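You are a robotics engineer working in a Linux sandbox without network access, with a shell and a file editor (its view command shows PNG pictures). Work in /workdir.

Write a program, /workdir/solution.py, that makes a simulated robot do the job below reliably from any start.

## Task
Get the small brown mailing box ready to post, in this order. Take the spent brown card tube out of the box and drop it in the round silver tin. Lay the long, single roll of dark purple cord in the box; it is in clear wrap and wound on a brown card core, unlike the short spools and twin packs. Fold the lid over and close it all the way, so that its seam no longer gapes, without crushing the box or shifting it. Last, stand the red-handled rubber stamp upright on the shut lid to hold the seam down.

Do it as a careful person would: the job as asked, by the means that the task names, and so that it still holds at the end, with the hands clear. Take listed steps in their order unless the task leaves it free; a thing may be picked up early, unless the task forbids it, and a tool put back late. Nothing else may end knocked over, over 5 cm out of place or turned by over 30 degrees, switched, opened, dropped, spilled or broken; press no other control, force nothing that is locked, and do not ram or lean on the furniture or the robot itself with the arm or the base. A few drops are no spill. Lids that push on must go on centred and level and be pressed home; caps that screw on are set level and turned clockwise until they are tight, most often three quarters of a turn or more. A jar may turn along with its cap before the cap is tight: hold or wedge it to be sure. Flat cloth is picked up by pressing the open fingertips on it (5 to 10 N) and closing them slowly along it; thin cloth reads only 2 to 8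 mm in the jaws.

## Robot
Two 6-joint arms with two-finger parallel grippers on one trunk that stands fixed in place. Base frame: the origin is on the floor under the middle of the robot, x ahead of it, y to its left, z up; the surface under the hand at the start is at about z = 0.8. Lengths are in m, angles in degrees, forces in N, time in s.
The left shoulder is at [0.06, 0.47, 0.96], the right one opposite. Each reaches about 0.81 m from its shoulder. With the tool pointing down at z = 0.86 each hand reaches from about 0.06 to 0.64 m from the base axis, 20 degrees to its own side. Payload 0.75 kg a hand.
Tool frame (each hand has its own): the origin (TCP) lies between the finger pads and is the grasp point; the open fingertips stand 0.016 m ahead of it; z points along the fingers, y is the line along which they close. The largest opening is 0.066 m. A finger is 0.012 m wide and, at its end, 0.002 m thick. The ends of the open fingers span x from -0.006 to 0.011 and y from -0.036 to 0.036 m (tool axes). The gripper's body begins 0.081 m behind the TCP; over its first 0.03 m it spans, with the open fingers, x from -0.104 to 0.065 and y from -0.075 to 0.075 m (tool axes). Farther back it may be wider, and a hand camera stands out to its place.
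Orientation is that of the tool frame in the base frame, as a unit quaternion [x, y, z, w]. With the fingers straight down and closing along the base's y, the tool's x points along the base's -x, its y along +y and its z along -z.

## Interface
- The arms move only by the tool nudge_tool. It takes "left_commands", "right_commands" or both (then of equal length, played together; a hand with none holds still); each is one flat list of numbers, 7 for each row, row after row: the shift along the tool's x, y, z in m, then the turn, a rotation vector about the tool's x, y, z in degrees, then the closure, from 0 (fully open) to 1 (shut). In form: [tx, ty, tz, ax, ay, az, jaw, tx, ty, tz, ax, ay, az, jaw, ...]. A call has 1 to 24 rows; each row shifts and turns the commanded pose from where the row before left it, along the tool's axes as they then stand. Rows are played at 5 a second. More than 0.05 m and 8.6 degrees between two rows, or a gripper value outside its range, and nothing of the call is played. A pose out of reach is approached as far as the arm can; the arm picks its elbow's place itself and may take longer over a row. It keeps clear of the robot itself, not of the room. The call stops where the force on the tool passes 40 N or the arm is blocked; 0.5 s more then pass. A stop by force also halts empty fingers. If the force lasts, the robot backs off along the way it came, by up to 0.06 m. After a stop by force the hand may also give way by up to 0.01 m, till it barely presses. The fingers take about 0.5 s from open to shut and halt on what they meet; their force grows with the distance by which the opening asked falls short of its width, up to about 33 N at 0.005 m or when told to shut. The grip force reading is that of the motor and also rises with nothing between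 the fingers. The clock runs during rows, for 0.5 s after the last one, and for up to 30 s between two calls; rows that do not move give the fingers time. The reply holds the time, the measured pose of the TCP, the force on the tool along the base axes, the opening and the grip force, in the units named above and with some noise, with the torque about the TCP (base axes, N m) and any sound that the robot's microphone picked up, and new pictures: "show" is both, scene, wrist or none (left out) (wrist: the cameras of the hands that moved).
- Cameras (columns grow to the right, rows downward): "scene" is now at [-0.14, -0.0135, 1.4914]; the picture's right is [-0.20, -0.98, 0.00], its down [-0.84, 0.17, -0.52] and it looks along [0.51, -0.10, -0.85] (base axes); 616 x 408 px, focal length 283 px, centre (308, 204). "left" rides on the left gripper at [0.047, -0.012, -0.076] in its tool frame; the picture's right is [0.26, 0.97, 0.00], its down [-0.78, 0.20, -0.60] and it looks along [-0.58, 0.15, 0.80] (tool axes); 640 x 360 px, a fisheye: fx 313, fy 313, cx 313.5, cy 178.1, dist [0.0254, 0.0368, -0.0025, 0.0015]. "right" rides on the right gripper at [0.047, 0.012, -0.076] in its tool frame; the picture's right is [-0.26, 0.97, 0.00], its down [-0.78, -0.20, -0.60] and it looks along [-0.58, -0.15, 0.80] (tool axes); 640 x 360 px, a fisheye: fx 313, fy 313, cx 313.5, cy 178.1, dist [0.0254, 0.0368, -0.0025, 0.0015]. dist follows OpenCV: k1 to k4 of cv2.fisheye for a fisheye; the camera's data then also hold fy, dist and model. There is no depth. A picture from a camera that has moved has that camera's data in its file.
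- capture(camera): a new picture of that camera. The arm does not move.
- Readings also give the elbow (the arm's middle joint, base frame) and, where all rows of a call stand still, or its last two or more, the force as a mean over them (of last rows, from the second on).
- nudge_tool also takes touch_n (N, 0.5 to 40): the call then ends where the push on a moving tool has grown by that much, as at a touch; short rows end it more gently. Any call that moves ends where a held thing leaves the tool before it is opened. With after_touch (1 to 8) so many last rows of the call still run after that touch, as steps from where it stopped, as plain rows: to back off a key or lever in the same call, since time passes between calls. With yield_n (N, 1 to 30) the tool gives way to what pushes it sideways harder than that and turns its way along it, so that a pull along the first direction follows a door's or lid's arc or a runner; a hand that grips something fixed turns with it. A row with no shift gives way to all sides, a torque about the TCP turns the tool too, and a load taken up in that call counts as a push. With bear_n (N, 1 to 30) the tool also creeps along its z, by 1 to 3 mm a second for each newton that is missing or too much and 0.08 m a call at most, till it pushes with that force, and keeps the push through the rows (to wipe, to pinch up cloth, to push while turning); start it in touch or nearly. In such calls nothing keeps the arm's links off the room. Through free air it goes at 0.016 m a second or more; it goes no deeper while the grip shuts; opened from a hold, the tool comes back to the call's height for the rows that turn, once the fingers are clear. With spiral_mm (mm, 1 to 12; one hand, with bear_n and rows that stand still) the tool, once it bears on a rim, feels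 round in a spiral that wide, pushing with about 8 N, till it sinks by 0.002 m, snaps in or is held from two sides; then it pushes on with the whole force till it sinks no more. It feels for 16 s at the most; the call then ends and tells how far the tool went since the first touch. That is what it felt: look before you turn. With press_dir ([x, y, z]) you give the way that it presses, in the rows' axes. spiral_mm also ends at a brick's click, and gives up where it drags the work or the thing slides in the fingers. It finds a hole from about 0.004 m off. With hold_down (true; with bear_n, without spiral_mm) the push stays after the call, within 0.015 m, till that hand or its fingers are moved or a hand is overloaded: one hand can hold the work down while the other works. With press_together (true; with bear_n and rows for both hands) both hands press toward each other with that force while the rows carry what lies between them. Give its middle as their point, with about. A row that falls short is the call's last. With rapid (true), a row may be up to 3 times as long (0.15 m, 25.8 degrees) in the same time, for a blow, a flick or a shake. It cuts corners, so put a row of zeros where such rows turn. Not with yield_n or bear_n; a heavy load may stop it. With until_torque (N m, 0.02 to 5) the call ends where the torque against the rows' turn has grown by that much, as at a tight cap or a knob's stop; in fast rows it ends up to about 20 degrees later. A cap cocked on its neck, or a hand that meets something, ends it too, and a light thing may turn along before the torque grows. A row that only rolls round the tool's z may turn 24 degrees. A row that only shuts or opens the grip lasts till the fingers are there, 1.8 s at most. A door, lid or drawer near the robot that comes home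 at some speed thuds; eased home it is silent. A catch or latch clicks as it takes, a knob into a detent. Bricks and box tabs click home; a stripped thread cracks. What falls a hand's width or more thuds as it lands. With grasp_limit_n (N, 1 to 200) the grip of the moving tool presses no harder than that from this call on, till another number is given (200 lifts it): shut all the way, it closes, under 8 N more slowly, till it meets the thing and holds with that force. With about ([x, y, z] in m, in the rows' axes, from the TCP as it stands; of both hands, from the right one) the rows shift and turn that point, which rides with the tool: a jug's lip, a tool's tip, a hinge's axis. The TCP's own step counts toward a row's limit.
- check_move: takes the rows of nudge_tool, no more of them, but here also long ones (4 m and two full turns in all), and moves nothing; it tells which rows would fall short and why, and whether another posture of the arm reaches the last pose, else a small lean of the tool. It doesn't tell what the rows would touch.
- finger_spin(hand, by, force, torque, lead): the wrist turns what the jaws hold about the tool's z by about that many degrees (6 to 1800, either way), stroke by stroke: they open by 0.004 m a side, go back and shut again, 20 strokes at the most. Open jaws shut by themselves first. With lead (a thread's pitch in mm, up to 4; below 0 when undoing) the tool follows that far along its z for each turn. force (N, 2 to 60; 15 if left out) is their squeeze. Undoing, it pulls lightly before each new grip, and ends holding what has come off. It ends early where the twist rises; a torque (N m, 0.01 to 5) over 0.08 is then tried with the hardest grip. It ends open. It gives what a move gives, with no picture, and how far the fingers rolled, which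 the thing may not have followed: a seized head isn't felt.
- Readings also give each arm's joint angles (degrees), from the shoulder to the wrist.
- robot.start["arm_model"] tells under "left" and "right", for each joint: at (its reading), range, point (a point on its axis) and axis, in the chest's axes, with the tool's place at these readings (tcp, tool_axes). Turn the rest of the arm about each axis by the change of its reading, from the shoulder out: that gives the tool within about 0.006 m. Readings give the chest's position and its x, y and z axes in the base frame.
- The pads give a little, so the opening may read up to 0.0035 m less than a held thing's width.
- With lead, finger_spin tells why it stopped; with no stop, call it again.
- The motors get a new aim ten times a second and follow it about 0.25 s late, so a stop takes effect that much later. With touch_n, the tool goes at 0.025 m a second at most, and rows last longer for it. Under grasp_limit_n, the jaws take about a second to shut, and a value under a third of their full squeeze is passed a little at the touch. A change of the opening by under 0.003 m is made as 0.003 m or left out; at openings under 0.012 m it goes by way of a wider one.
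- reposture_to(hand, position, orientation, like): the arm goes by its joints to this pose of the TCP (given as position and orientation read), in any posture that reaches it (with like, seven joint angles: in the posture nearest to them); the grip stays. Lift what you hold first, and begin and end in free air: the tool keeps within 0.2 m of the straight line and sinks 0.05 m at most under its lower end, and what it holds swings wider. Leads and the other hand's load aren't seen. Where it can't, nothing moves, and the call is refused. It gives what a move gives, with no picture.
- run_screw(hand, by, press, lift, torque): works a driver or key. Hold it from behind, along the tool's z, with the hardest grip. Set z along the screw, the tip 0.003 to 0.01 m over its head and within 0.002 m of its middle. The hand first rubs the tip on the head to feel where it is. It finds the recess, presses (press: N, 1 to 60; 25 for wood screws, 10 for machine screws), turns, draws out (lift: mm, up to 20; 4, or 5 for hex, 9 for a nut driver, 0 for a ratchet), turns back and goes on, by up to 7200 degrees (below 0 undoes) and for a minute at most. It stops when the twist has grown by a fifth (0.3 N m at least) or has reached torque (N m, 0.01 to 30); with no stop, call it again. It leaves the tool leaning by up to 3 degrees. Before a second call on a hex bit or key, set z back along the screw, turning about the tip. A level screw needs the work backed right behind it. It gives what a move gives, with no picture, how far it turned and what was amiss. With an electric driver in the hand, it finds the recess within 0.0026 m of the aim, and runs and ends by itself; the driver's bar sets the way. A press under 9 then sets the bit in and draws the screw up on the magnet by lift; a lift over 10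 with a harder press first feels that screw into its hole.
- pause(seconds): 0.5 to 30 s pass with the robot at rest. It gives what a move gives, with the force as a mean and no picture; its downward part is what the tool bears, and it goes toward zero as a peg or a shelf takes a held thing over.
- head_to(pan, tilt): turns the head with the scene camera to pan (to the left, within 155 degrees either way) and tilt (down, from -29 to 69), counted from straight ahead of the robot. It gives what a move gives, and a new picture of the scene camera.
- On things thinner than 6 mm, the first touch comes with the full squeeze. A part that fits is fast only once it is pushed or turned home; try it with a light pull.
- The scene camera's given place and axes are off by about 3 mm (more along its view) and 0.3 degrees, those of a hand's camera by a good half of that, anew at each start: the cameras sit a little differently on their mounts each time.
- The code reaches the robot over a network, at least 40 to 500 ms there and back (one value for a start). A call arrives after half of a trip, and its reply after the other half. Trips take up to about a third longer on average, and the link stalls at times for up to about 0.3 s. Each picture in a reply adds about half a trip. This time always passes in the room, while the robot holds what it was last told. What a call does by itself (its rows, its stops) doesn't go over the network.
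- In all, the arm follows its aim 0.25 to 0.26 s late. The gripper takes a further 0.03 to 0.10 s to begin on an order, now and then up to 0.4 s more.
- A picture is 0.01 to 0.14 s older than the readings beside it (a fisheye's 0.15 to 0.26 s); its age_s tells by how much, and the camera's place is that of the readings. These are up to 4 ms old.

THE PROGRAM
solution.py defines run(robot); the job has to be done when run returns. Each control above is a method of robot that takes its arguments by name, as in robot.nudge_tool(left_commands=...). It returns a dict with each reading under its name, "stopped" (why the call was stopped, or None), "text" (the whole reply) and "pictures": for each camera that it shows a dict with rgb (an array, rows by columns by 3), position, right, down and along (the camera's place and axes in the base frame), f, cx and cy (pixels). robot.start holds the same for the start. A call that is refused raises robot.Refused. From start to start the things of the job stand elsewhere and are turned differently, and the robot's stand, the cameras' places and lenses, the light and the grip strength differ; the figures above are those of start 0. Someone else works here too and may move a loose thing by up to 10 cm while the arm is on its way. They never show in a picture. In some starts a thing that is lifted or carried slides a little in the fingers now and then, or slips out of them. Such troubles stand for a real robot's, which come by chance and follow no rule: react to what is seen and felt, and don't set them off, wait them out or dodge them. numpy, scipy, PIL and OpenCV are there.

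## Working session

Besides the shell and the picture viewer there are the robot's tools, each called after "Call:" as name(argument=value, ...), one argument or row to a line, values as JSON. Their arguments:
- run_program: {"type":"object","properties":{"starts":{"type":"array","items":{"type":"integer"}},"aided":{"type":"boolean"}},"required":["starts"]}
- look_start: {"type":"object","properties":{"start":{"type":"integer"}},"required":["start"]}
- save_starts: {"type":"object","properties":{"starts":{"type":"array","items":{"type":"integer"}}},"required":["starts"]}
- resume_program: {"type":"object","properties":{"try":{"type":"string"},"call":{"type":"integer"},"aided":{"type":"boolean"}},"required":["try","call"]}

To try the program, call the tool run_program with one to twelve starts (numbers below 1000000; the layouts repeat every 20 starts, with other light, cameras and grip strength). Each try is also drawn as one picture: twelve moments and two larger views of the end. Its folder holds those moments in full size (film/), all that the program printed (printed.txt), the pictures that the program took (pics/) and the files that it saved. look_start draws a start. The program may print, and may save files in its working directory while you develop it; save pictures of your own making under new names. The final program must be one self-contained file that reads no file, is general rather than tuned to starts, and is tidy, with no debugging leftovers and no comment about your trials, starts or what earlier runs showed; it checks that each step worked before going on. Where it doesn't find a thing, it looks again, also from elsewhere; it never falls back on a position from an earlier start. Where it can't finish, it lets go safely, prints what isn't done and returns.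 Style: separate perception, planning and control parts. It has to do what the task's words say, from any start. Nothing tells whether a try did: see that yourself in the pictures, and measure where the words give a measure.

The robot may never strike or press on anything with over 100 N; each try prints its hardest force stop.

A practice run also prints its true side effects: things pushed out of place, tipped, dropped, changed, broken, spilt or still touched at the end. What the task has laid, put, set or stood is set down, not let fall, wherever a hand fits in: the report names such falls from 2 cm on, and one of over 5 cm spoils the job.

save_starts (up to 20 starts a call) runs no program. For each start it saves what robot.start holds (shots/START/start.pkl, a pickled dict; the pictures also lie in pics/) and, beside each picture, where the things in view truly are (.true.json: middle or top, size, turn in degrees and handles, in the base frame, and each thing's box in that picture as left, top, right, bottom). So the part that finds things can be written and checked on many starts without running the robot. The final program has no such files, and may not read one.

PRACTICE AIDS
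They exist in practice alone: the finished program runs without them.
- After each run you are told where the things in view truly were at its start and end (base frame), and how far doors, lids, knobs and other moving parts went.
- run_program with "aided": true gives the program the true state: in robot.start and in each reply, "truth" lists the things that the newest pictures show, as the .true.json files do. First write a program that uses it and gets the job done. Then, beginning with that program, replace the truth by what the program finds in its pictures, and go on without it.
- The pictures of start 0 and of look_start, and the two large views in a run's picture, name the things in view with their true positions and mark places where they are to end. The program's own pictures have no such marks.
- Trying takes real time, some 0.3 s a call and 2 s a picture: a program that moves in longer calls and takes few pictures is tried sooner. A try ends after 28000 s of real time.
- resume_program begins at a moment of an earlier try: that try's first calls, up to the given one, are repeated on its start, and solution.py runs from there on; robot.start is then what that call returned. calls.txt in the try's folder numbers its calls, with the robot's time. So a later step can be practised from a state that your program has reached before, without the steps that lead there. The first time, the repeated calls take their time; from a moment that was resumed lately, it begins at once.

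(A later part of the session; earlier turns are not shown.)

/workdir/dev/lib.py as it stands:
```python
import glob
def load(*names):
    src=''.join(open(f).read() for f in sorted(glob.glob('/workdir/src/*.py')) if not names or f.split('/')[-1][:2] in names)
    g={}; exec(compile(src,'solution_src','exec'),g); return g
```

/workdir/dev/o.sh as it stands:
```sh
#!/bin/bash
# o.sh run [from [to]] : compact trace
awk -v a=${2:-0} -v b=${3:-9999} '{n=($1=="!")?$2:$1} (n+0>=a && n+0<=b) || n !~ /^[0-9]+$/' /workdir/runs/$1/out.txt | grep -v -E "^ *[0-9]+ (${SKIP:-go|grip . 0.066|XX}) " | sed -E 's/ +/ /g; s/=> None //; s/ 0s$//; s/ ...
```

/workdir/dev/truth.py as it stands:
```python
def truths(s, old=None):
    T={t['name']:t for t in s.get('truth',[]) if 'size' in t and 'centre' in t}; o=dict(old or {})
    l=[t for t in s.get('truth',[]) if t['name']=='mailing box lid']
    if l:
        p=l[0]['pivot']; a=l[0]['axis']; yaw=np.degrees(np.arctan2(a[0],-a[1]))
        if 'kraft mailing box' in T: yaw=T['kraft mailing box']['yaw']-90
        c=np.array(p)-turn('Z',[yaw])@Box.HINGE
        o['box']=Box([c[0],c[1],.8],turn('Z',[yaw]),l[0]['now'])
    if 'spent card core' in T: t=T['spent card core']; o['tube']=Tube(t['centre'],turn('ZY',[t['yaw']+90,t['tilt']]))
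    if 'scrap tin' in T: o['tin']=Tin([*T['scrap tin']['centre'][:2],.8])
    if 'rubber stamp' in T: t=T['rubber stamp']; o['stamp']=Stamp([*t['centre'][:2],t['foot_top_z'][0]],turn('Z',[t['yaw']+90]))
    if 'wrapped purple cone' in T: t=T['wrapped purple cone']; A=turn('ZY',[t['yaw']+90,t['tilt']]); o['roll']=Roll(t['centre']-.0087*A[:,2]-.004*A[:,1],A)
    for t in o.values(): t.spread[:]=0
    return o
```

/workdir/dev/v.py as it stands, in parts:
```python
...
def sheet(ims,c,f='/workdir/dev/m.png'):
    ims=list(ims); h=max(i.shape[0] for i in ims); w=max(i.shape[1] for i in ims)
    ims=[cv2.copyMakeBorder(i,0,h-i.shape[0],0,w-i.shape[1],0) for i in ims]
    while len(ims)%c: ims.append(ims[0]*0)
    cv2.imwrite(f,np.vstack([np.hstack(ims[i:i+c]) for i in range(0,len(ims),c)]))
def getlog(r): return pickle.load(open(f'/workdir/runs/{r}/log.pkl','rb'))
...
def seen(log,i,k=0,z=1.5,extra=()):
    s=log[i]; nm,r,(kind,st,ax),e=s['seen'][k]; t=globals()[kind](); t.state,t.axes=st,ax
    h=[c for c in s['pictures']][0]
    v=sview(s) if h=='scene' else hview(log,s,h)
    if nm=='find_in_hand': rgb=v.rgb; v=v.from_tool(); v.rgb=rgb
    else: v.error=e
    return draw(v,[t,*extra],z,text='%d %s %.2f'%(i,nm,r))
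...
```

Call:
run_program(
  starts=[100,101,102,104,106,109,110,115,117,118],
)

```text
start 100: the program ran to its end; ended at 325 s after 127 calls; force stops 0; side effects: none; picture: runs/019_start100/film.png
truly, at the start (base frame, m): scrap tin top [0.449, -0.274, 0.804], turned -103.0 degrees; wrapped purple cone middle [0.444, 0.176, 0.815], turned -90.0 degrees; mailing box lid middle [0.318, 0.0, 0.901], turned to 110.0 degrees (shut 0.0, open 115.0); rubber stamp middle [0.276, -0.201, 0.839], turned -111.0 degrees; mailing box top top [0.314, 0.0, 0.905], turned 90.0 degrees; kraft mailing box middle [0.39, 0.0, 0.821], turned 90.0 degrees; scrap tin middle [0.449, -0.274, 0.825], turned -103.0 degrees; whale-fall blue cord spool middle [0.603, 0.089, 0.922], turned -90.0 degrees; prussian blue cord spool middle [0.603, 0.118, 0.922], turned -90.0 degrees; jade blue cord spool middle [0.603, 0.059, 0.922], turned -90.0 degrees; iceland blue cord spool middle [0.603, 0.148, 0.922], turned -90.0 degrees; kraft sample tray middle [0.62, 0.08, 0.944], turned -90.0 degrees; moonlight blue cord spool middle [0.632, 0.088, 0.956], turned -90.0 degrees; wave blue cord spool middle [0.632, 0.118, 0.956], turned -90.0 degrees; wrapped dusky rose spool middle [0.549, 0.158, 0.815], turned -17.0 degrees; sea blue cord spool middle [0.632, 0.147, 0.956], turned -90.0 degrees
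truly, at the end (base frame, m): spent card core middle [0.436, -0.271, 0.825], turned 180.0 degrees; wrapped purple cone middle [0.379, 0.013, 0.818], turned 0.0 degrees; mailing box top [0.392, 0.002, 0.804], turned 90.0 degrees; mailing box lid middle [0.401, 0.002, 0.842], turned to -0.0 degrees (shut 0.0, open 115.0); rubber stamp middle [0.409, 0.003, 0.883], turned -94.0 degrees; mailing box top top [0.407, 0.002, 0.844], turned 90.0 degrees; sponge middle [0.32, -0.6, 0.816]; scrap tin middle [0.444, -0.271, 0.825], turned -104.0 degrees; empty bobbin middle [0.535, 0.545, 0.822], turned 110.0 degrees; wrapped ivory spool middle [0.554, 0.443, 0.814], turned 46.0 degrees; empty bobbin middle [0.525, 0.59, 0.822], turned 70.0 degrees; wrapped coral spool middle [0.538, 0.336, 0.814], turned 72.0 degrees; wrapped lilac spool middle [0.527, 0.291, 0.814], turned 174.0 degrees; red cord sample sachet middle [0.55, -0.565, 0.801], turned -86.0 degrees; blue cord cone middle [0.605, 0.5, 0.862], turned -90.0 degrees; blossom twin pack middle [0.585, 0.389, 0.814], turned -52.0 degrees
truly, parts that move: mailing box lid turns from 0 (shut) to 115 (open) degrees: 110 at the start, -0 to 111 on the way, -0 at the end; bench scale tare button slides from 0 (shut) to 2 (open) mm: -0 at the start, -0 to -0 on the way, -0 at the end; spray bottle trigger turns from 0 (shut) to 20 (open) degrees: -0 at the start, -0 to -0 on the way, -0 at the end
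The box is ready to post.

start 101: the program ran to its end; ended at 347 s after 128 calls; force stops 0; side effects: none; picture: runs/019_start101/film.png
truly, at the start (base frame, m): spent card core middle [0.39, 0.0, 0.825], turned -90.0 degrees; scrap tin top [0.327, -0.153, 0.804], turned 58.0 degrees; wrapped purple cone middle [0.444, 0.176, 0.815], turned -90.0 degrees; mailing box top [0.39, 0.0, 0.804], turned 90.0 degrees; mailing box lid middle [0.318, 0.0, 0.901], turned to 110.0 degrees (shut 0.0, open 115.0); rubber stamp middle [0.267, -0.297, 0.839], turned 113.0 degrees; mailing box top top [0.314, 0.0, 0.905], turned 90.0 degrees; scrap tin middle [0.327, -0.153, 0.825], turned 58.0 degrees; kraft mailing box middle [0.39, 0.0, 0.821], turned 90.0 degrees; bench scale tare button middle [0.544, -0.255, 0.819], slid to -0.0 (shut 0.0, open 0.002); prussian blue cord spool middle [0.603, 0.118, 0.922], turned -90.0 degrees; whale-fall blue cord spool middle [0.603, 0.089, 0.922], turned -90.0 degrees; iceland blue cord spool middle [0.603, 0.148, 0.922], turned -90.0 degrees; jade blue cord spool middle [0.603, 0.059, 0.922], turned -90.0 degrees; navy twin pack middle [0.562, -0.06, 0.814], turned -93.0 degrees; kraft sample tray middle [0.62, 0.08, 0.944], turned -90.0 degrees
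truly, at the end (base frame, m): spent card core middle [0.323, -0.157, 0.825], turned -166.0 degrees; scrap tin top [0.327, -0.153, 0.804], turned 59.0 degrees; wrapped purple cone middle [0.388, -0.013, 0.818], turned -168.0 degrees; mailing box top [0.391, 0.001, 0.804], turned 90.0 degrees; mailing box lid middle [0.4, 0.001, 0.842], turned to -0.0 degrees (shut 0.0, open 115.0); rubber stamp middle [0.409, 0.004, 0.883], turned 128.0 degrees; mailing box top top [0.406, 0.001, 0.844], turned 90.0 degrees; sponge middle [0.32, -0.6, 0.816]; scrap tin middle [0.327, -0.153, 0.825], turned 59.0 degrees; spray bottle trigger middle [0.388, -0.807, 1.025], turned to -0.0 degrees (shut 0.0, open 20.0); empty bobbin middle [0.535, 0.545, 0.822], turned 110.0 degrees; empty bobbin middle [0.525, 0.59, 0.822], turned 70.0 degrees; wrapped ivory spool middle [0.554, 0.444, 0.814], turned 46.0 degrees; wrapped coral spool middle [0.538, 0.336, 0.814], turned 72.0 degrees; wrapped lilac spool middle [0.527, 0.292, 0.814], turned 174.0 degrees; red cord sample sachet middle [0.55, -0.565, 0.801], turned -86.0 degrees
truly, parts that move: mailing box lid turns from 0 (shut) to 115 (open) degrees: 110 at the start, -0 to 110.1 on the way, -0 at the end; bench scale tare button slides from 0 (shut) to 2 (open) mm: -0 at the start, -0 to -0 on the way, -0 at the end; spray bottle trigger turns from 0 (shut) to 20 (open) degrees: -0 at the start, -0 to -0 on the way, -0 at the end
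The box is ready to post.

start 102: the program ran to its end; ended at 248 s after 83 calls; force stops 0; side effects: none; picture: runs/019_start102/film.png
truly, at the start (base frame, m): spent card core middle [0.39, 0.0, 0.825], turned -90.0 degrees; scrap tin top [0.303, -0.207, 0.804], turned -32.0 degrees; wrapped purple cone middle [0.444, 0.176, 0.815], turned -90.0 degrees; mailing box top [0.39, 0.0, 0.804], turned 90.0 degrees; mailing box lid middle [0.318, 0.0, 0.901], turned to 110.0 degrees (shut 0.0, open 115.0); rubber stamp middle [0.41, -0.277, 0.839], turned -136.0 degrees; mailing box top top [0.314, 0.0, 0.905], turned 90.0 degrees; scrap tin middle [0.303, -0.207, 0.825], turned -32.0 degrees; kraft mailing box middle [0.39, 0.0, 0.821], turned 90.0 degrees; whale-fall blue cord spool middle [0.603, 0.089, 0.922], turned -90.0 degrees; jade blue cord spool middle [0.603, 0.059, 0.922], turned -90.0 degrees; prussian blue cord spool middle [0.603, 0.118, 0.922], turned -90.0 degrees; iceland blue cord spool middle [0.603, 0.148, 0.922], turned -90.0 degrees; bench scale tare button middle [0.544, -0.255, 0.819], slid to -0.0 (shut 0.0, open 0.002); moonlight blue cord spool middle [0.632, 0.088, 0.956], turned -90.0 degrees; kraft sample tray middle [0.62, 0.08, 0.944], turned -90.0 degrees
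truly, at the end (base frame, m): spent card core middle [0.299, -0.214, 0.825], turned -163.0 degrees; scrap tin top [0.303, -0.207, 0.804], turned -32.0 degrees; wrapped purple cone middle [0.383, -0.01, 0.818], turned -178.0 degrees; mailing box top [0.392, 0.002, 0.804], turned 91.0 degrees; mailing box lid middle [0.401, 0.002, 0.842], turned to -0.0 degrees (shut 0.0, open 115.0); rubber stamp middle [0.411, 0.003, 0.883], turned -106.0 degrees; mailing box top top [0.407, 0.002, 0.844], turned 91.0 degrees; sponge middle [0.32, -0.6, 0.816]; scrap tin middle [0.303, -0.207, 0.825], turned -32.0 degrees; empty bobbin middle [0.525, 0.59, 0.822], turned 70.0 degrees; wrapped ivory spool middle [0.554, 0.444, 0.814], turned 46.0 degrees; wrapped coral spool middle [0.538, 0.336, 0.814], turned 72.0 degrees; wrapped lilac spool middle [0.527, 0.292, 0.814], turned 174.0 degrees; red cord sample sachet middle [0.55, -0.565, 0.801], turned -86.0 degrees; blue cord cone middle [0.605, 0.5, 0.862], turned -90.0 degrees; blossom twin pack middle [0.585, 0.389, 0.814], turned -52.0 degrees
truly, parts that move: mailing box lid turns from 0 (shut) to 115 (open) degrees: 110 at the start, -0 to 114.8 on the way, -0 at the end; bench scale tare button slides from 0 (shut) to 2 (open) mm: -0 at the start, -0 to -0 on the way, -0 at the end; spray bottle trigger turns from 0 (shut) to 20 (open) degrees: -0 at the start, -0 to -0 on the way, -0 at the end
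The box is ready to post.

start 104: the program ran to its end; ended at 267 s after 106 calls; force stops 0; side effects: none; picture: runs/019_start104/film.png
truly, at the start (base frame, m): spent card core middle [0.39, 0.0, 0.825], turned -90.0 degrees; scrap tin top [0.445, -0.243, 0.804], turned 166.0 degrees; wrapped purple cone middle [0.444, 0.176, 0.815], turned -90.0 degrees; mailing box top [0.39, 0.0, 0.804], turned 90.0 degrees; mailing box lid middle [0.318, 0.0, 0.901], turned to 110.0 degrees (shut 0.0, open 115.0); rubber stamp middle [0.368, -0.342, 0.839], turned -89.0 degrees; mailing box top top [0.314, 0.0, 0.905], turned 90.0 degrees; scrap tin middle [0.445, -0.243, 0.825], turned 166.0 degrees; kraft mailing box middle [0.39, 0.0, 0.821], turned 90.0 degrees; bench scale tare button middle [0.544, -0.255, 0.819], slid to -0.0 (shut 0.0, open 0.002); whale-fall blue cord spool middle [0.603, 0.089, 0.922], turned -90.0 degrees; prussian blue cord spool middle [0.603, 0.118, 0.922], turned -90.0 degrees; jade blue cord spool middle [0.603, 0.059, 0.922], turned -90.0 degrees; iceland blue cord spool middle [0.603, 0.148, 0.922], turned -90.0 degrees; navy twin pack middle [0.562, -0.06, 0.814], turned -93.0 degrees; kraft sample tray middle [0.62, 0.08, 0.944], turned -90.0 degrees
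truly, at the end (base frame, m): spent card core middle [0.44, -0.244, 0.825], turned 180.0 degrees; scrap tin top [0.445, -0.243, 0.804], turned 166.0 degrees; wrapped purple cone middle [0.381, -0.01, 0.816], turned 0.0 degrees; mailing box top [0.39, 0.0, 0.804], turned 90.0 degrees; mailing box lid middle [0.4, 0.0, 0.842], turned to -0.0 degrees (shut 0.0, open 115.0); rubber stamp middle [0.408, 0.001, 0.883], turned -59.0 degrees; mailing box top top [0.405, 0.0, 0.844], turned 90.0 degrees; sponge middle [0.32, -0.6, 0.816]; scrap tin middle [0.445, -0.243, 0.825], turned 166.0 degrees; empty bobbin middle [0.535, 0.545, 0.822], turned 110.0 degrees; empty bobbin middle [0.525, 0.59, 0.822], turned 70.0 degrees; wrapped ivory spool middle [0.554, 0.443, 0.814], turned 46.0 degrees; wrapped coral spool middle [0.538, 0.336, 0.814], turned 72.0 degrees; wrapped lilac spool middle [0.527, 0.291, 0.814], turned 174.0 degrees; red cord sample sachet middle [0.55, -0.565, 0.801], turned -86.0 degrees; blue cord cone middle [0.605, 0.5, 0.862], turned -90.0 degrees
truly, parts that move: mailing box lid turns from 0 (shut) to 115 (open) degrees: 110 at the start, -0 to 110.1 on the way, -0 at the end; bench scale tare button slides from 0 (shut) to 2 (open) mm: -0 at the start, -0 to -0 on the way, -0 at the end; spray bottle trigger turns from 0 (shut) to 20 (open) degrees: -0 at the start, -0 to -0 on the way, -0 at the end
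The box is ready to post.

start 106: the program ran to its end; ended at 607 s after 222 calls; force stops 0; side effects: none; picture: runs/019_start106/film.png
truly, at the start (base frame, m): spent card core middle [0.39, 0.0, 0.825], turned -90.0 degrees; scrap tin top [0.44, -0.137, 0.804], turned 20.0 degrees; wrapped purple cone middle [0.444, 0.176, 0.815], turned -90.0 degrees; mailing box top [0.39, 0.0, 0.804], turned 90.0 degrees; mailing box lid middle [0.318, 0.0, 0.901], turned to 110.0 degrees (shut 0.0, open 115.0); rubber stamp middle [0.296, -0.259, 0.839], turned -105.0 degrees; mailing box top top [0.314, 0.0, 0.905], turned 90.0 degrees; scrap tin middle [0.44, -0.137, 0.825], turned 20.0 degrees; bench scale tare button middle [0.544, -0.255, 0.819], slid to -0.0 (shut 0.0, open 0.002); kraft mailing box middle [0.39, 0.0, 0.821], turned 90.0 degrees; navy twin pack middle [0.562, -0.06, 0.814], turned -93.0 degrees; bench scale middle [0.63, -0.2, 0.809], turned -90.0 degrees; slate twin pack middle [0.57, -0.013, 0.814], turned -110.0 degrees; prussian blue cord spool middle [0.603, 0.118, 0.922], turned -90.0 degrees; iceland blue cord spool middle [0.603, 0.148, 0.922], turned -90.0 degrees; whale-fall blue cord spool middle [0.603, 0.089, 0.922], turned -90.0 degrees
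truly, at the end (base frame, m): spent card core middle [0.438, -0.142, 0.825], turned -167.0 degrees; wrapped purple cone middle [0.419, 0.072, 0.821], turned 86.0 degrees; mailing box lid middle [0.314, -0.008, 0.901], turned to 110.6 degrees (shut 0.0, open 115.0); rubber stamp middle [0.296, -0.259, 0.839], turned -105.0 degrees; mailing box top top [0.31, -0.007, 0.905], turned 84.0 degrees; sponge middle [0.32, -0.6, 0.816]; empty bobbin middle [0.535, 0.545, 0.822], turned 110.0 degrees; empty bobbin middle [0.525, 0.59, 0.822], turned 70.0 degrees; wrapped ivory spool middle [0.554, 0.444, 0.814], turned 46.0 degrees; wrapped coral spool middle [0.538, 0.336, 0.814], turned 72.0 degrees; wrapped lilac spool middle [0.527, 0.292, 0.814], turned 174.0 degrees; red cord sample sachet middle [0.55, -0.565, 0.801], turned -86.0 degrees; blue cord cone middle [0.605, 0.5, 0.862], turned -90.0 degrees; blossom twin pack middle [0.585, 0.389, 0.814], turned -52.0 degrees; green cord sample sachet middle [0.54, -0.645, 0.801], turned -96.0 degrees; scrap tin middle [0.44, -0.137, 0.825], turned 20.0 degrees
truly, parts that move: mailing box lid turns from 0 (shut) to 115 (open) degrees: 110 at the start, 110 to 110.6 on the way, 110.6 at the end; bench scale tare button slides from 0 (shut) to 2 (open) mm: -0 at the start, -0 to -0 on the way, -0 at the end; spray bottle trigger turns from 0 (shut) to 20 (open) degrees: -0 at the start, -0 to -0 on the way, -0 at the end
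! 42 stopped in row 7 (left hand): the held thing left the tool; the commanded pose is now the measured one []
Stopped: the roll of cord would not get to its place.
Not done: lay the roll of cord in the box; close the lid; stand the stamp on the lid.

start 109: the program ran to its end; ended at 782 s after 296 calls; force stops 0; side effects: none; picture: runs/019_start109/film.png
truly, at the start (base frame, m): spent card core middle [0.39, 0.1, 0.825], turned -90.0 degrees; scrap tin top [0.448, -0.101, 0.804], turned 16.0 degrees; wrapped purple cone middle [0.444, 0.276, 0.815], turned -90.0 degrees; mailing box top [0.39, 0.1, 0.804], turned 90.0 degrees; mailing box lid middle [0.318, 0.1, 0.901], turned to 110.0 degrees (shut 0.0, open 115.0); rubber stamp middle [0.288, -0.133, 0.839], turned 130.0 degrees; mailing box top top [0.314, 0.1, 0.905], turned 90.0 degrees; iceland blue cord spool middle [0.603, 0.248, 0.922], turned -90.0 degrees; prussian blue cord spool middle [0.603, 0.218, 0.922], turned -90.0 degrees; scrap tin middle [0.448, -0.101, 0.825], turned 16.0 degrees; whale-fall blue cord spool middle [0.603, 0.189, 0.922], turned -90.0 degrees; sea blue cord spool middle [0.632, 0.247, 0.956], turned -90.0 degrees; wave blue cord spool middle [0.632, 0.218, 0.956], turned -90.0 degrees; kraft mailing box middle [0.39, 0.1, 0.821], turned 90.0 degrees; jade blue cord spool middle [0.603, 0.159, 0.922], turned -90.0 degrees; moonlight blue cord spool middle [0.632, 0.188, 0.956], turned -90.0 degrees
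truly, at the end (base frame, m): spent card core middle [0.454, -0.095, 0.815], turned 138.0 degrees; scrap tin top [0.448, -0.101, 0.804], turned 16.0 degrees; mailing box top [0.391, 0.099, 0.804], turned 90.0 degrees; mailing box lid middle [0.4, 0.099, 0.842], turned to -0.0 degrees (shut 0.0, open 115.0); rubber stamp middle [0.41, 0.101, 0.883], turned 176.0 degrees; mailing box top top [0.406, 0.099, 0.844], turned 90.0 degrees; sponge middle [0.32, -0.5, 0.816]; spray bottle trigger middle [0.388, -0.707, 1.025], turned to -0.0 degrees (shut 0.0, open 20.0); spray bottle middle [0.42, -0.725, 0.935], turned -30.0 degrees; wrapped lilac spool middle [0.527, 0.391, 0.814], turned 174.0 degrees; red cord sample sachet middle [0.55, -0.465, 0.801], turned -86.0 degrees; green cord sample sachet middle [0.54, -0.545, 0.801], turned -96.0 degrees; wrapped coral spool middle [0.538, 0.436, 0.814], turned 72.0 degrees; wrapped ivory spool middle [0.554, 0.543, 0.814], turned 46.0 degrees; yellow cord sample sachet middle [0.55, -0.625, 0.801], turned -81.0 degrees; blossom twin pack middle [0.585, 0.489, 0.814], turned -52.0 degrees
truly, parts that move: mailing box lid turns from 0 (shut) to 115 (open) degrees: 110 at the start, -0 to 110.3 on the way, -0 at the end; bench scale tare button slides from 0 (shut) to 2 (open) mm: -0 at the start, -0 to -0 on the way, -0 at the end; spray bottle trigger turns from 0 (shut) to 20 (open) degrees: -0 at the start, -0 to -0 on the way, -0 at the end
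! 229 stopped in row 4 (left hand): the held thing left the tool; the commanded pose is now the measured one []
The box is ready to post.

start 110: the program ran to its end; ended at 321 s after 120 calls; force stops 0; side effects: none; picture: runs/019_start110/film.png
truly, at the start (base frame, m): spent card core middle [0.39, 0.1, 0.825], turned -90.0 degrees; scrap tin top [0.442, -0.182, 0.804], turned 84.0 degrees; wrapped purple cone middle [0.444, 0.276, 0.815], turned -90.0 degrees; mailing box top [0.39, 0.1, 0.804], turned 90.0 degrees; mailing box lid middle [0.318, 0.1, 0.901], turned to 110.0 degrees (shut 0.0, open 115.0); rubber stamp middle [0.381, -0.069, 0.839], turned 18.0 degrees; mailing box top top [0.314, 0.1, 0.905], turned 90.0 degrees; prussian blue cord spool middle [0.603, 0.218, 0.922], turned -90.0 degrees; iceland blue cord spool middle [0.603, 0.248, 0.922], turned -90.0 degrees; scrap tin middle [0.442, -0.182, 0.825], turned 84.0 degrees; whale-fall blue cord spool middle [0.603, 0.189, 0.922], turned -90.0 degrees; kraft mailing box middle [0.39, 0.1, 0.821], turned 90.0 degrees; jade blue cord spool middle [0.603, 0.159, 0.922], turned -90.0 degrees; wave blue cord spool middle [0.632, 0.218, 0.956], turned -90.0 degrees; sea blue cord spool middle [0.632, 0.247, 0.956], turned -90.0 degrees; moonlight blue cord spool middle [0.632, 0.188, 0.956], turned -90.0 degrees
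truly, at the end (base frame, m): spent card core middle [0.437, -0.185, 0.825], turned 65.0 degrees; mailing box top [0.391, 0.104, 0.804], turned 91.0 degrees; mailing box lid middle [0.4, 0.104, 0.842], turned to -0.0 degrees (shut 0.0, open 115.0); rubber stamp middle [0.411, 0.102, 0.883], turned 33.0 degrees; mailing box top top [0.406, 0.104, 0.844], turned 91.0 degrees; sponge middle [0.32, -0.5, 0.816]; spray bottle trigger middle [0.388, -0.707, 1.025], turned to -0.0 degrees (shut 0.0, open 20.0); spray bottle middle [0.42, -0.725, 0.935], turned -30.0 degrees; wrapped lilac spool middle [0.527, 0.392, 0.814], turned 174.0 degrees; wrapped coral spool middle [0.538, 0.436, 0.814], turned 72.0 degrees; red cord sample sachet middle [0.55, -0.465, 0.801], turned -86.0 degrees; green cord sample sachet middle [0.54, -0.545, 0.801], turned -96.0 degrees; scrap tin middle [0.442, -0.182, 0.825], turned 84.0 degrees; wrapped ivory spool middle [0.554, 0.544, 0.814], turned 46.0 degrees; blossom twin pack middle [0.585, 0.489, 0.814], turned -52.0 degrees; yellow cord sample sachet middle [0.55, -0.625, 0.801], turned -81.0 degrees
truly, parts that move: mailing box lid turns from 0 (shut) to 115 (open) degrees: 110 at the start, -0 to 110.4 on the way, -0 at the end; bench scale tare button slides from 0 (shut) to 2 (open) mm: -0 at the start, -0 to -0 on the way, -0 at the end; spray bottle trigger turns from 0 (shut) to 20 (open) degrees: -0 at the start, -0 to -0 on the way, -0 at the end; printer power switch turns from -12 (shut) to 12 (open) degrees: -12 at the start, -12 to -12 on the way, -12 at the end
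The box is ready to post.

start 115: the program ran to its end; ended at 256 s after 91 calls; force stops 0; side effects: none; picture: runs/019_start115/film.png
truly, at the start (base frame, m): spent card core middle [0.39, 0.05, 0.825], turned -90.0 degrees; scrap tin top [0.296, -0.128, 0.804], turned -77.0 degrees; wrapped purple cone middle [0.444, 0.226, 0.815], turned -90.0 degrees; mailing box top [0.39, 0.05, 0.804], turned 90.0 degrees; mailing box lid middle [0.318, 0.05, 0.901], turned to 110.0 degrees (shut 0.0, open 115.0); rubber stamp middle [0.394, -0.27, 0.839], turned 16.0 degrees; mailing box top top [0.314, 0.05, 0.905], turned 90.0 degrees; scrap tin middle [0.296, -0.128, 0.825], turned -77.0 degrees; kraft mailing box middle [0.39, 0.05, 0.821], turned 90.0 degrees; prussian blue cord spool middle [0.603, 0.168, 0.922], turned -90.0 degrees; whale-fall blue cord spool middle [0.603, 0.139, 0.922], turned -90.0 degrees; iceland blue cord spool middle [0.603, 0.198, 0.922], turned -90.0 degrees; jade blue cord spool middle [0.603, 0.109, 0.922], turned -90.0 degrees; wave blue cord spool middle [0.632, 0.168, 0.956], turned -90.0 degrees; moonlight blue cord spool middle [0.632, 0.138, 0.956], turned -90.0 degrees; kraft sample tray middle [0.62, 0.13, 0.944], turned -90.0 degrees
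truly, at the end (base frame, m): spent card core middle [0.294, -0.131, 0.825], turned -85.0 degrees; scrap tin top [0.296, -0.128, 0.804], turned -77.0 degrees; mailing box top [0.39, 0.049, 0.804], turned 90.0 degrees; mailing box lid middle [0.4, 0.049, 0.842], turned to -0.0 degrees (shut 0.0, open 115.0); rubber stamp middle [0.413, 0.055, 0.883], turned 17.0 degrees; mailing box top top [0.405, 0.049, 0.844], turned 90.0 degrees; sponge middle [0.32, -0.55, 0.816]; spray bottle trigger middle [0.388, -0.757, 1.025], turned to -0.0 degrees (shut 0.0, open 20.0); scrap tin middle [0.296, -0.128, 0.825], turned -77.0 degrees; wrapped coral spool middle [0.538, 0.386, 0.814], turned 72.0 degrees; wrapped lilac spool middle [0.527, 0.342, 0.814], turned 174.0 degrees; red cord sample sachet middle [0.55, -0.515, 0.801], turned -86.0 degrees; spray bottle middle [0.42, -0.775, 0.935], turned -30.0 degrees; wrapped ivory spool middle [0.554, 0.494, 0.814], turned 46.0 degrees; green cord sample sachet middle [0.54, -0.595, 0.801], turned -96.0 degrees; empty bobbin middle [0.525, 0.64, 0.822], turned 70.0 degrees
truly, parts that move: mailing box lid turns from 0 (shut) to 115 (open) degrees: 110 at the start, -0 to 110.1 on the way, -0 at the end; bench scale tare button slides from 0 (shut) to 2 (open) mm: -0 at the start, -0 to -0 on the way, -0 at the end; spray bottle trigger turns from 0 (shut) to 20 (open) degrees: -0 at the start, -0 to -0 on the way, -0 at the end; printer power switch turns from -12 (shut) to 12 (open) degrees: -12 at the start, -12 to -12 on the way, -12 at the end
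! 58 None ['heard: thud']
The box is ready to post.

start 117: the program ran to its end; ended at 222 s after 84 calls; force stops 0; side effects: none; picture: runs/019_start117/film.png
truly, at the start (base frame, m): spent card core middle [0.39, 0.05, 0.825], turned -90.0 degrees; scrap tin top [0.417, -0.159, 0.804], turned 1.0 degrees; wrapped purple cone middle [0.444, 0.226, 0.815], turned -90.0 degrees; mailing box top [0.39, 0.05, 0.804], turned 90.0 degrees; mailing box lid middle [0.318, 0.05, 0.901], turned to 110.0 degrees (shut 0.0, open 115.0); rubber stamp middle [0.346, -0.078, 0.839], turned 81.0 degrees; mailing box top top [0.314, 0.05, 0.905], turned 90.0 degrees; kraft mailing box middle [0.39, 0.05, 0.821], turned 90.0 degrees; scrap tin middle [0.417, -0.159, 0.825], turned 1.0 degrees; whale-fall blue cord spool middle [0.603, 0.139, 0.922], turned -90.0 degrees; prussian blue cord spool middle [0.603, 0.168, 0.922], turned -90.0 degrees; jade blue cord spool middle [0.603, 0.109, 0.922], turned -90.0 degrees; iceland blue cord spool middle [0.603, 0.198, 0.922], turned -90.0 degrees; moonlight blue cord spool middle [0.632, 0.138, 0.956], turned -90.0 degrees; kraft sample tray middle [0.62, 0.13, 0.944], turned -90.0 degrees; wave blue cord spool middle [0.632, 0.168, 0.956], turned -90.0 degrees
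truly, at the end (base frame, m): spent card core middle [0.413, -0.163, 0.825], turned -139.0 degrees; mailing box top [0.392, 0.049, 0.804], turned 90.0 degrees; mailing box lid middle [0.401, 0.049, 0.842], turned to -0.0 degrees (shut 0.0, open 115.0); rubber stamp middle [0.409, 0.049, 0.883], turned 96.0 degrees; mailing box top top [0.407, 0.049, 0.844], turned 90.0 degrees; sponge middle [0.32, -0.55, 0.816]; spray bottle trigger middle [0.388, -0.757, 1.025], turned to -0.0 degrees (shut 0.0, open 20.0); wrapped coral spool middle [0.538, 0.386, 0.814], turned 72.0 degrees; wrapped lilac spool middle [0.527, 0.341, 0.814], turned 174.0 degrees; wrapped ivory spool middle [0.554, 0.493, 0.814], turned 46.0 degrees; empty bobbin middle [0.535, 0.595, 0.822], turned 110.0 degrees; spray bottle middle [0.42, -0.775, 0.935], turned -30.0 degrees; red cord sample sachet middle [0.55, -0.515, 0.801], turned -86.0 degrees; empty bobbin middle [0.525, 0.64, 0.822], turned 70.0 degrees; green cord sample sachet middle [0.54, -0.595, 0.801], turned -96.0 degrees; scrap tin middle [0.417, -0.159, 0.825], turned 1.0 degrees
truly, parts that move: mailing box lid turns from 0 (shut) to 115 (open) degrees: 110 at the start, -0 to 110.1 on the way, -0 at the end; bench scale tare button slides from 0 (shut) to 2 (open) mm: -0 at the start, -0 to -0 on the way, -0 at the end; spray bottle trigger turns from 0 (shut) to 20 (open) degrees: -0 at the start, -0 to -0 on the way, -0 at the end
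The box is ready to post.

start 118: the program ran to its end; ended at 292 s after 109 calls; force stops 0; side effects: none; picture: runs/019_start118/film.png
truly, at the start (base frame, m): spent card core middle [0.39, 0.05, 0.825], turned -90.0 degrees; scrap tin top [0.421, -0.076, 0.804], turned 13.0 degrees; wrapped purple cone middle [0.444, 0.226, 0.815], turned -90.0 degrees; mailing box top [0.39, 0.05, 0.804], turned 90.0 degrees; mailing box lid middle [0.318, 0.05, 0.901], turned to 110.0 degrees (shut 0.0, open 115.0); rubber stamp middle [0.38, -0.212, 0.839], turned 82.0 degrees; mailing box top top [0.314, 0.05, 0.905], turned 90.0 degrees; scrap tin middle [0.421, -0.076, 0.825], turned 13.0 degrees; kraft mailing box middle [0.39, 0.05, 0.821], turned 90.0 degrees; iceland blue cord spool middle [0.603, 0.198, 0.922], turned -90.0 degrees; prussian blue cord spool middle [0.603, 0.168, 0.922], turned -90.0 degrees; whale-fall blue cord spool middle [0.603, 0.139, 0.922], turned -90.0 degrees; sea blue cord spool middle [0.632, 0.197, 0.956], turned -90.0 degrees; wave blue cord spool middle [0.632, 0.168, 0.956], turned -90.0 degrees; jade blue cord spool middle [0.603, 0.109, 0.922], turned -90.0 degrees; moonlight blue cord spool middle [0.632, 0.138, 0.956], turned -90.0 degrees
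truly, at the end (base frame, m): spent card core middle [0.426, -0.08, 0.825], turned -40.0 degrees; mailing box top [0.402, 0.044, 0.804], turned 90.0 degrees; mailing box lid middle [0.411, 0.044, 0.842], turned to -0.0 degrees (shut 0.0, open 115.0); rubber stamp middle [0.418, 0.049, 0.883], turned 82.0 degrees; mailing box top top [0.417, 0.044, 0.844], turned 90.0 degrees; sponge middle [0.32, -0.55, 0.816]; spray bottle trigger middle [0.388, -0.757, 1.025], turned to -0.0 degrees (shut 0.0, open 20.0); wrapped lilac spool middle [0.527, 0.341, 0.814], turned 174.0 degrees; wrapped coral spool middle [0.538, 0.386, 0.814], turned 72.0 degrees; wrapped ivory spool middle [0.554, 0.493, 0.814], turned 46.0 degrees; red cord sample sachet middle [0.55, -0.515, 0.801], turned -86.0 degrees; spray bottle middle [0.42, -0.775, 0.935], turned -30.0 degrees; green cord sample sachet middle [0.54, -0.595, 0.801], turned -96.0 degrees; empty bobbin middle [0.525, 0.64, 0.822], turned 70.0 degrees; blossom twin pack middle [0.585, 0.439, 0.814], turned -52.0 degrees; blue cord cone middle [0.605, 0.55, 0.862], turned -90.0 degrees
truly, parts that move: mailing box lid turns from 0 (shut) to 115 (open) degrees: 110 at the start, -0 to 114.9 on the way, -0 at the end; bench scale tare button slides from 0 (shut) to 2 (open) mm: -0 at the start, -0 to -0 on the way, -0 at the end; spray bottle trigger turns from 0 (shut) to 20 (open) degrees: -0 at the start, -0 to -0 on the way, -0 at the end
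The box is ready to post.
```

```bash
cd /workdir && SKIP='go|grip|travel|settle|rise|bear_down|feel_floor|lower|find_in_hand' bash dev/o.sh 019_start106 30 125
```

```text
 31 find => S(.77 Box[.3879 .0027] yaw .3 lid 111.5)
 31 has_moved Box => False
 31 align => S(.75 Box[.3881 .0025] yaw -.2 lid 110.7) d[-4 3 2] e[.5 -1.3 1.8 -1.5 -.7 4.3] 1s
 33 find => S(.87 Roll[.4326 .1715 .8149] z[1 .01 -0]) d[0 -0 0] e[.5 -1.3 1.8 -1.5 -.7 4.3] 4s
 33 plan_move => T(10.3 L ([.431 .171 .821] <1,18,0>) -> ([.387 .005 .828] <-87,18,-8>) Box) 1s
 35 align => S(.89 Roll[.4326 .1715 .8149] z[1 0 -0]) d[1 -1 0] e[.5 -1.3 1.7 -1.7 -1.1 3.8]
 41 pick L Roll ([.431 .171 .821] <1,18,0>) 0 => True
! 42 stopped in row 7 (L hand): the held thing L the tool; the commanded pose is now the measured one []
 45 find => S(.82 Box[.3878 .003] yaw .5 lid 111.8) 1s
 45 has_moved Box => False 1s
 46 find => S(.84 Tin[.4374 -.1344 .8] z[0 0 1])
 46 has_moved Tin => False
 46 note_slip L 1s
 49 find => S(.94 Roll[.4234 .0872 .8181] z[-.97 .21 .07]) d[0 -0 0] e[.5 -1.3 1.8 -1.5 -.7 4.3] 5s
 49 plan_move => T(inf None None -> None Box) 1s
 49 plan_nudge => (L ([.423 .083 .839] <-90,34,0>) [0 .028 0])
 52 align => S(.94 Roll[.4233 .0876 .8181] z[-.97 .22 .07]) d[-0 -4 1] e[.2 -1.2 1.7 -2.7 -1.1 3.8]
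 56 nudge Roll => True
 59 align => S(.78 Box[.3881 .0025] yaw -.8 lid 113.6) d[-1 3 -1] e[.5 -1.3 2 -1.2 -.1 3.8]
 59 find => S(.83 Roll[.4238 .0926 .8163] z[-.98 .18 .01]) d[0 -0 0] e[.5 -1.3 2 -1.2 -.1 3.8] 5s
 59 plan_move => T(inf None None -> None Box) 1s
 59 plan_nudge => (L ([.429 .083 .837] <-90,34,0>) [-.008 .031 0])
 62 align => S(.89 Roll[.4239 .0926 .8163] z[-.98 .18 .01]) d[-0 0 -1] e[.5 -1.3 1.9 -1.4 -.7 4.3]
 67 nudge Roll => True
 70 align => S(.66 Box[.3881 .0027] yaw -1.0 lid 97.0) d[1 2 -2] e[.4 -1.1 2 -.8 -.7 3.5]
 70 find => S(.89 Roll[.4279 .0912 .8149] z[-.98 .18 -.02]) d[0 -0 0] e[.4 -1.2 2 -.8 -.7 3.5] 5s
 70 plan_move => T(inf None None -> None Box) 1s
 70 plan_nudge => (L ([.435 .084 .835] <-105,42,0>) [-.008 .031 0])
 74 align => S(.92 Roll[.4279 .0912 .8149] z[-.98 .18 -.02]) d[3 1 -1] e[.5 -1.3 1.8 -1.2 -1.3 4.9]
 80 nudge Roll => True
 83 align => S(.78 Box[.3881 .0025] yaw -1.1 lid 110.7) d[1 4 -0] e[.6 -1.3 2 -.8 -.3 3.5]
 83 find => S(.57 Roll[.426 .1004 .8152] z[-.99 .15 0]) d[-0 0 -0] e[.6 -1.3 2 -.8 -.3 3.5] 5s
 83 plan_move => T(inf None None -> None Box) 1s
 83 plan_nudge => (L ([.443 .085 .835] <-105,42,0>) [-.016 .028 0])
 87 align => S(.53 Roll[.4257 .1003 .8152] z[-.99 .15 0]) d[4 1 1] e[.8 -1.3 1.7 -1.8 -.9 4]
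 93 nudge Roll => True
 96 find => S(.43 Roll[.4209 .1054 .8151] z[-.97 .23 -0]) d[-0 0 -0] e[.5 -1.3 1.8 -1.5 -.7 4.3] 5s
 98 find => S(.84 Roll[.4091 .0954 .8207] z[.97 -.24 -.06]) 3s
 100 align => S(.80 Box[.388 .0025] yaw -.8 lid 110.0) d[1 2 -0] e[.7 -1.4 2 -1.4 -.6 3.5]
 100 find => S(.88 Roll[.414 .099 .815] z[-.97 .23 0]) d[0 -0 0] e[.7 -1.4 2 -1.4 -.6 3.5] 5s
 100 plan_move => T(inf None None -> None Box) 1s
 100 plan_nudge => (L ([.431 .084 .835] <-105,42,0>) [-.016 .028 0])
 104 align => S(.78 Roll[.4141 .0991 .815] z[-.98 .22 0]) d[-1 -0 -2] e[.2 -1.3 1.8 -.9 -.9 5.5]
 108 nudge Roll => True
 111 find => S(.54 Roll[.4022 .0965 .8319] z[.88 -.35 .31]) d[0 0 -0] e[.5 -1.3 1.8 -1.5 -.7 4.3] 5s
 111 plan_move => T(inf None None -> None Box) 1s
 111 plan_nudge => (L ([.41 .076 .859] <15,2,0>) [-.008 .031 0])
 114 align => S(.68 Roll[.4026 .0959 .8319] z[.88 -.36 .31]) d[-6 11 -2] e[.7 -1.3 2.3 -1.3 2.1 3.5]
 118 nudge Roll => True
 121 find => S(.66 Roll[.4147 .0937 .8152] z[-.94 .33 0]) d[-0 0 -0] e[.5 -1.3 1.8 -1.5 -.7 4.3] 4s
 121 plan_move => T(inf None None -> None Box) 1s
 121 plan_nudge => (L ([.42 .083 .836] <-90,34,0>) [-.008 .031 0])
 124 align => S(.89 Roll[.4149 .0936 .8152] z[-.95 .31 0]) d[1 2 -1] e[.3 -1.4 1.8 .2 -1.1 6.4]
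Stopped: the roll of cord would not get to its place.
Not done: lay the roll of cord in the box; close the lid; stand the stamp on the lid.
```

```bash
cd /workdir && SKIP='go|grip|travel|settle|rise|bear_down|feel_floor|lower' bash dev/o.sh 019_start118
```

```text
 3 find => S(.98 Box[.3898 .0519] yaw .2 lid 111.0) 2s
 3 find => S(.91 Tin[.4204 -.0738 .8] z[0 0 1])
 3 find => S(.93 Stamp[.3808 -.2102 .8] z[-0 -0 1]) 8s
 3 find => S(.83 Roll[.4334 .223 .8151] z[1 -0 -0]) 3s
 6 find => S(.95 Box[.3898 .0519] yaw .1 lid 111.2) 1s
 6 has_moved Box => False 1s
 6 align => S(.80 Box[.3898 .0517] yaw -.2 lid 109.3) d[0 -1 1] e[1.1 .2 -.9 -3.6 1 -2.9] 1s
 8 align => S(.95 Box[.3899 .0518] yaw .1 lid 110.5) d[-0 1 -1] e[1.3 .3 -.9 -3.8 .7 -3.1]
 8 find => S(.83 Tube[.3904 .0527 .8251] z[-.01 .01 1]) d[-0 0 -0] e[1.3 .3 -.9 -3.7 .7 -3.1] 5s
 8 plan_move => T(10.5 L ([.39 .053 .837] <-105,18,-8>) -> ([.419 -.071 .856] <-60,34,0>) Tin) 7s
 14 find => S(.99 Box[.3897 .0519] yaw .1 lid 111.1) 1s
 14 has_moved Box => False 1s
 14 align => S(.75 Box[.39 .052] yaw -.3 lid 112.6) d[-4 10 -2] e[-.9 -.6 .3 4.3 1.6 0] 1s
 16 align => S(.86 Tube[.3893 .053 .8251] z[-.01 .01 1]) d[4 2 -5] e[0 .2 .3 3 1.4 -1.4]
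 22 pick L Tube ([.39 .053 .837] <-105,18,-8>) 0 => True 3s
 24 find_in_hand Tube[.0035 -0 .0103] z[-.3 0 -.95] => S(.76 Tube[.004 -.0014 .0108] z[-.33 -.01 -.95]) 1s
 24 align => S(.77 Tin[.42 -.0736 .8] z[0 0 1]) d[3 4 -10] e[-.6 .1 .6 4.8 1.7 -0]
 29 put L <-60,34,0> => True 2s
 32 align => S(.78 Tin[.4201 -.0737 .8] z[0 0 1]) d[0 3 -5] e[-.6 -.2 .5 4 2.1 -.8]
 32 find => S(.82 Tube[.425 -.08 .825] z[-.01 -0 1]) d[-0 -0 1] e[-.6 -.2 .5 4 2.1 -.8] 5s
 34 find => S(.87 Roll[.436 .2229 .8151] z[1 .01 -0]) d[0 -0 0] e[-.9 -.6 .3 4.3 1.6 0] 4s
 34 plan_move => T(7.8 L ([.436 .223 .821] <1,2,0>) -> ([.385 .052 .827] <-90,2,-8>) Box) 1s
 36 align => S(.85 Roll[.4361 .2228 .8151] z[1 .01 -0]) d[0 2 0] e[-.8 -.6 .4 4.7 1.8 -.1]
 42 pick L Roll ([.436 .223 .821] <1,2,0>) 0 => True
 44 find_in_hand Roll[-.002 -0 .0072] z[-1 0 .03] => S(.00 None)
 44 align => S(.07 Box[.3897 .0514] yaw -1.9 lid 112.6) d[7 12 -2] e[.1 -.5 .5 5.6 2.4 -1.9]
 45 find => S(.82 Box[.3925 .0518] yaw -.2 lid 116.1) 1s
 45 has_moved Box => False 1s
 49 put L <-90,2,-8> => True 1s
 52 align => S(.65 Box[.3901 .0516] yaw -.8 lid 112.6) d[-4 4 -1] e[-.7 -.5 .6 3.6 2.8 -.8]
 52 find => S(.83 Roll[.3829 .0603 .8191] z[-.01 1 0]) d[-0 -0 -0] e[-.7 -.5 .6 3.6 2.8 -.8] 7s
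 62 find => S(.89 Box[.397 .0503] yaw .0 lid -.2) 1s
 62 has_moved Box => True 1s
 65 find => S(.84 Box[.3969 .0505] yaw -.1 lid -.2) 1s
 65 has_moved Box => False 1s
 65 align => S(.84 Box[.3968 .0505] yaw .5 lid 2.5) d[6 -4 2] e[-1.1 .1 -.8 4.6 2.7 -1.3] 1s
 74 find => S(.85 Box[.3999 .0475] yaw -.4 lid .1)
 74 has_moved Box => True
 77 find => S(.83 Box[.3999 .0475] yaw -.4 lid .0)
 77 has_moved Box => False
 77 align => S(.86 Box[.3997 .0476] yaw .2 lid 2.5) d[1 -1 -0] e[-1 .6 -1.6 4.5 3.2 -1.1] 1s
 86 find => S(.86 Box[.4022 .045] yaw -.3 lid .2) 1s
 86 has_moved Box => False 1s
 86 align => S(.89 Box[.3998 .0475] yaw -.0 lid 2.1) d[-1 1 0] e[-.9 .8 -1.9 4.5 4.1 -1.1] 1s
 89 find => S(.95 Stamp[.3826 -.2104 .8003] z[.01 0 1]) d[-0 -0 -0] e[1.1 .2 -.9 -3.6 1 -2.9] 7s
 89 plan_move => T(2.4 R ([.383 -.21 .863] <60,26,0>) -> ([.417 .047 .905] <60,26,0>) Box)
 92 align => S(.93 Stamp[.3827 -.2103 .8003] z[.01 0 1]) d[1 -0 -3] e[1.1 .5 -.7 -3.5 0 -3.3]
 98 pick R Stamp ([.383 -.21 .863] <60,26,0>) 0 => True
 100 find_in_hand Stamp[.0299 -0 .0559] z[-.45 0 -.89] => S(.89 Stamp[.0306 .0016 .0549] z[-.46 0 -.89]) 1s
 100 align => S(.45 Box[.4 .0475] yaw -.2 lid -2.2) d[-4 0 -3] e[1.3 .3 -.8 -3.1 1.6 -2.7]
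 101 find => S(.97 Box[.402 .0451] yaw -.3 lid .1) 1s
 101 has_moved Box => False 1s
 105 put R <60,26,0> => True 3s
 108 align => S(.98 Box[.3999 .0472] yaw -.5 lid .6) d[-3 3 -3] e[1.5 .5 -.8 -3.4 .8 -3.3]
 108 find => S(.96 Stamp[.4167 .0527 .844] z[.01 0 1]) d[0 0 0] e[1.5 .5 -.9 -3.4 .8 -3.3] 6s
The box is ready to post.
```

```bash
cd /workdir && SKIP='XX' bash dev/o.sh 019_start106 41 70 | cut -c1-150 && cd dev && cat > g3.py <<'EOF'
from v import *
log=getlog('019_start106')
ims=[]
for i in (49,52,59,62,70,100,121,124):
    s=log[i]; k=[j for j,x in enumerate(s['seen']) if x[2] and x[2][0]=='Roll'][0]
    ims.append(seen(log,i,k,1.0))
sheet(ims,3)
EOF
python3 g3.py
```

```text
 41 rise L .025 => True at [.4309 .1709 .8441] w.043 F[-1 2 -10]
 41 pick L Roll ([.431 .171 .821] <1,18,0>) 0 => True
! 42 stopped in row 7 (L hand): the held thing L the tool; the commanded pose is now the measured one []
 44 rise L .050 => True at [.4317 .1165 .947] w.000 F[1 1 -9]
 45 find => S(.82 Box[.3878 .003] yaw .5 lid 111.8) 1s
 45 has_moved Box => False 1s
 46 find => S(.84 Tin[.4374 -.1344 .8] z[0 0 1])
 46 has_moved Tin => False
 46 note_slip L 1s
 47 travel L ([.432 .133 .915] <-87,-10,0>)
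 48 grip L .066 at [.4332 .1358 .918] w.066 F[-15 14 -2]
 49 find => S(.94 Roll[.4234 .0872 .8181] z[-.97 .21 .07]) d[0 -0 0] e[.5 -1.3 1.8 -1.5 -.7 4.3] 5s
 49 plan_move => T(inf None None -> None Box) 1s
 49 plan_nudge => (L ([.423 .083 .839] <-90,34,0>) [0 .028 0])
 50 grip L 0 5 at [.4341 .1358 .9176] w.000 F[-8 8 -1]
 51 travel L ([.423 .105 .872] <-90,34,0>)
 51 settle L ([.423 .105 .872] <-90,34,0>) .004 => True at [.4241 .1051 .8698] w.000 F[16 -11 -5]
 52 align => S(.94 Roll[.4233 .0876 .8181] z[-.97 .22 .07]) d[-0 -4 1] e[.2 -1.2 1.7 -2.7 -1.1 3.8]
 53 go L ([.423 .093 .854] <-90,34,0>) .006 => True at [.4227 .0925 .8545] w.000 F[-13 10 3]
 53 settle L ([.423 .093 .854] <-90,34,0>) => True at [.4227 .0925 .8545] w.000 F[-13 10 3]
 54 bear_down L .007 2 [0 -.559 -.829] at [.4236 .0878 .8517] w.000 F[-13 12 6]
 56 rise L .040 [-0 .559 .829] => True at [.4302 .1328 .8848] w.000 F[14 -10 -5]
 56 nudge Roll => True
 57 travel L ([.406 .091 .956] <-90,-6,0>)
 58 grip L .066 at [.4084 .0909 .9583] w.066 F[5 -5 6]
 59 align => S(.78 Box[.3881 .0025] yaw -.8 lid 113.6) d[-1 3 -1] e[.5 -1.3 2 -1.2 -.1 3.8]
 59 find => S(.83 Roll[.4238 .0926 .8163] z[-.98 .18 .01]) d[0 -0 0] e[.5 -1.3 2 -1.2 -.1 3.8] 5s
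 59 plan_move => T(inf None None -> None Box) 1s
 59 plan_nudge => (L ([.429 .083 .837] <-90,34,0>) [-.008 .031 0])
 60 grip L 0 5 at [.4068 .0944 .9566] w.000 F[-13 14 -5]
 61 travel L ([.429 .105 .871] <-90,34,0>)
 61 settle L ([.429 .105 .871] <-90,34,0>) .004 => True at [.4279 .1047 .8695] w.000 F[16 -12 -4]
 62 align => S(.89 Roll[.4239 .0926 .8163] z[-.98 .18 .01]) d[-0 0 -1] e[.5 -1.3 1.9 -1.4 -.7 4.3]
 63 go L ([.429 .093 .852] <-90,34,0>) .006 => True at [.4306 .0909 .8544] w.000 F[-13 11 3]
 64 go L ([.429 .093 .852] <-90,34,0>) .006 => True at [.4293 .0928 .8517] w.000 F[8 -5 1]
 64 settle L ([.429 .093 .852] <-90,34,0>) => True at [.4293 .0928 .8517] w.000 F[8 -5 1]
 65 bear_down L .007 2 [0 -.559 -.829] at [.4276 .0912 .8504] w.000 F[-5 5 4]
 67 rise L .040 [-0 .559 .829] => True at [.4213 .138 .8845] w.000 F[15 -10 -6]
 67 nudge Roll => True
 68 travel L ([.404 .094 .955] <-90,-6,0>)
 69 grip L .066 at [.4055 .0979 .9611] w.066 F[-17 21 -7]
 70 align => S(.66 Box[.3881 .0027] yaw -1.0 lid 97.0) d[1 2 -2] e[.4 -1.1 2 -.8 -.7 3.5]
 70 find => S(.89 Roll[.4279 .0912 .8149] z[-.98 .18 -.02]) d[0 -0 0] e[.4 -1.2 2 -.8 -.7 3.5] 5s
 70 plan_move => T(inf None None -> None Box) 1s
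 70 plan_nudge => (L ([.435 .084 .835] <-105,42,0>) [-.008 .031 0])
Stopped: the roll of cord would not get to its place.
Not done: lay the roll of cord in the box; close the lid; stand the stamp on the lid.
```

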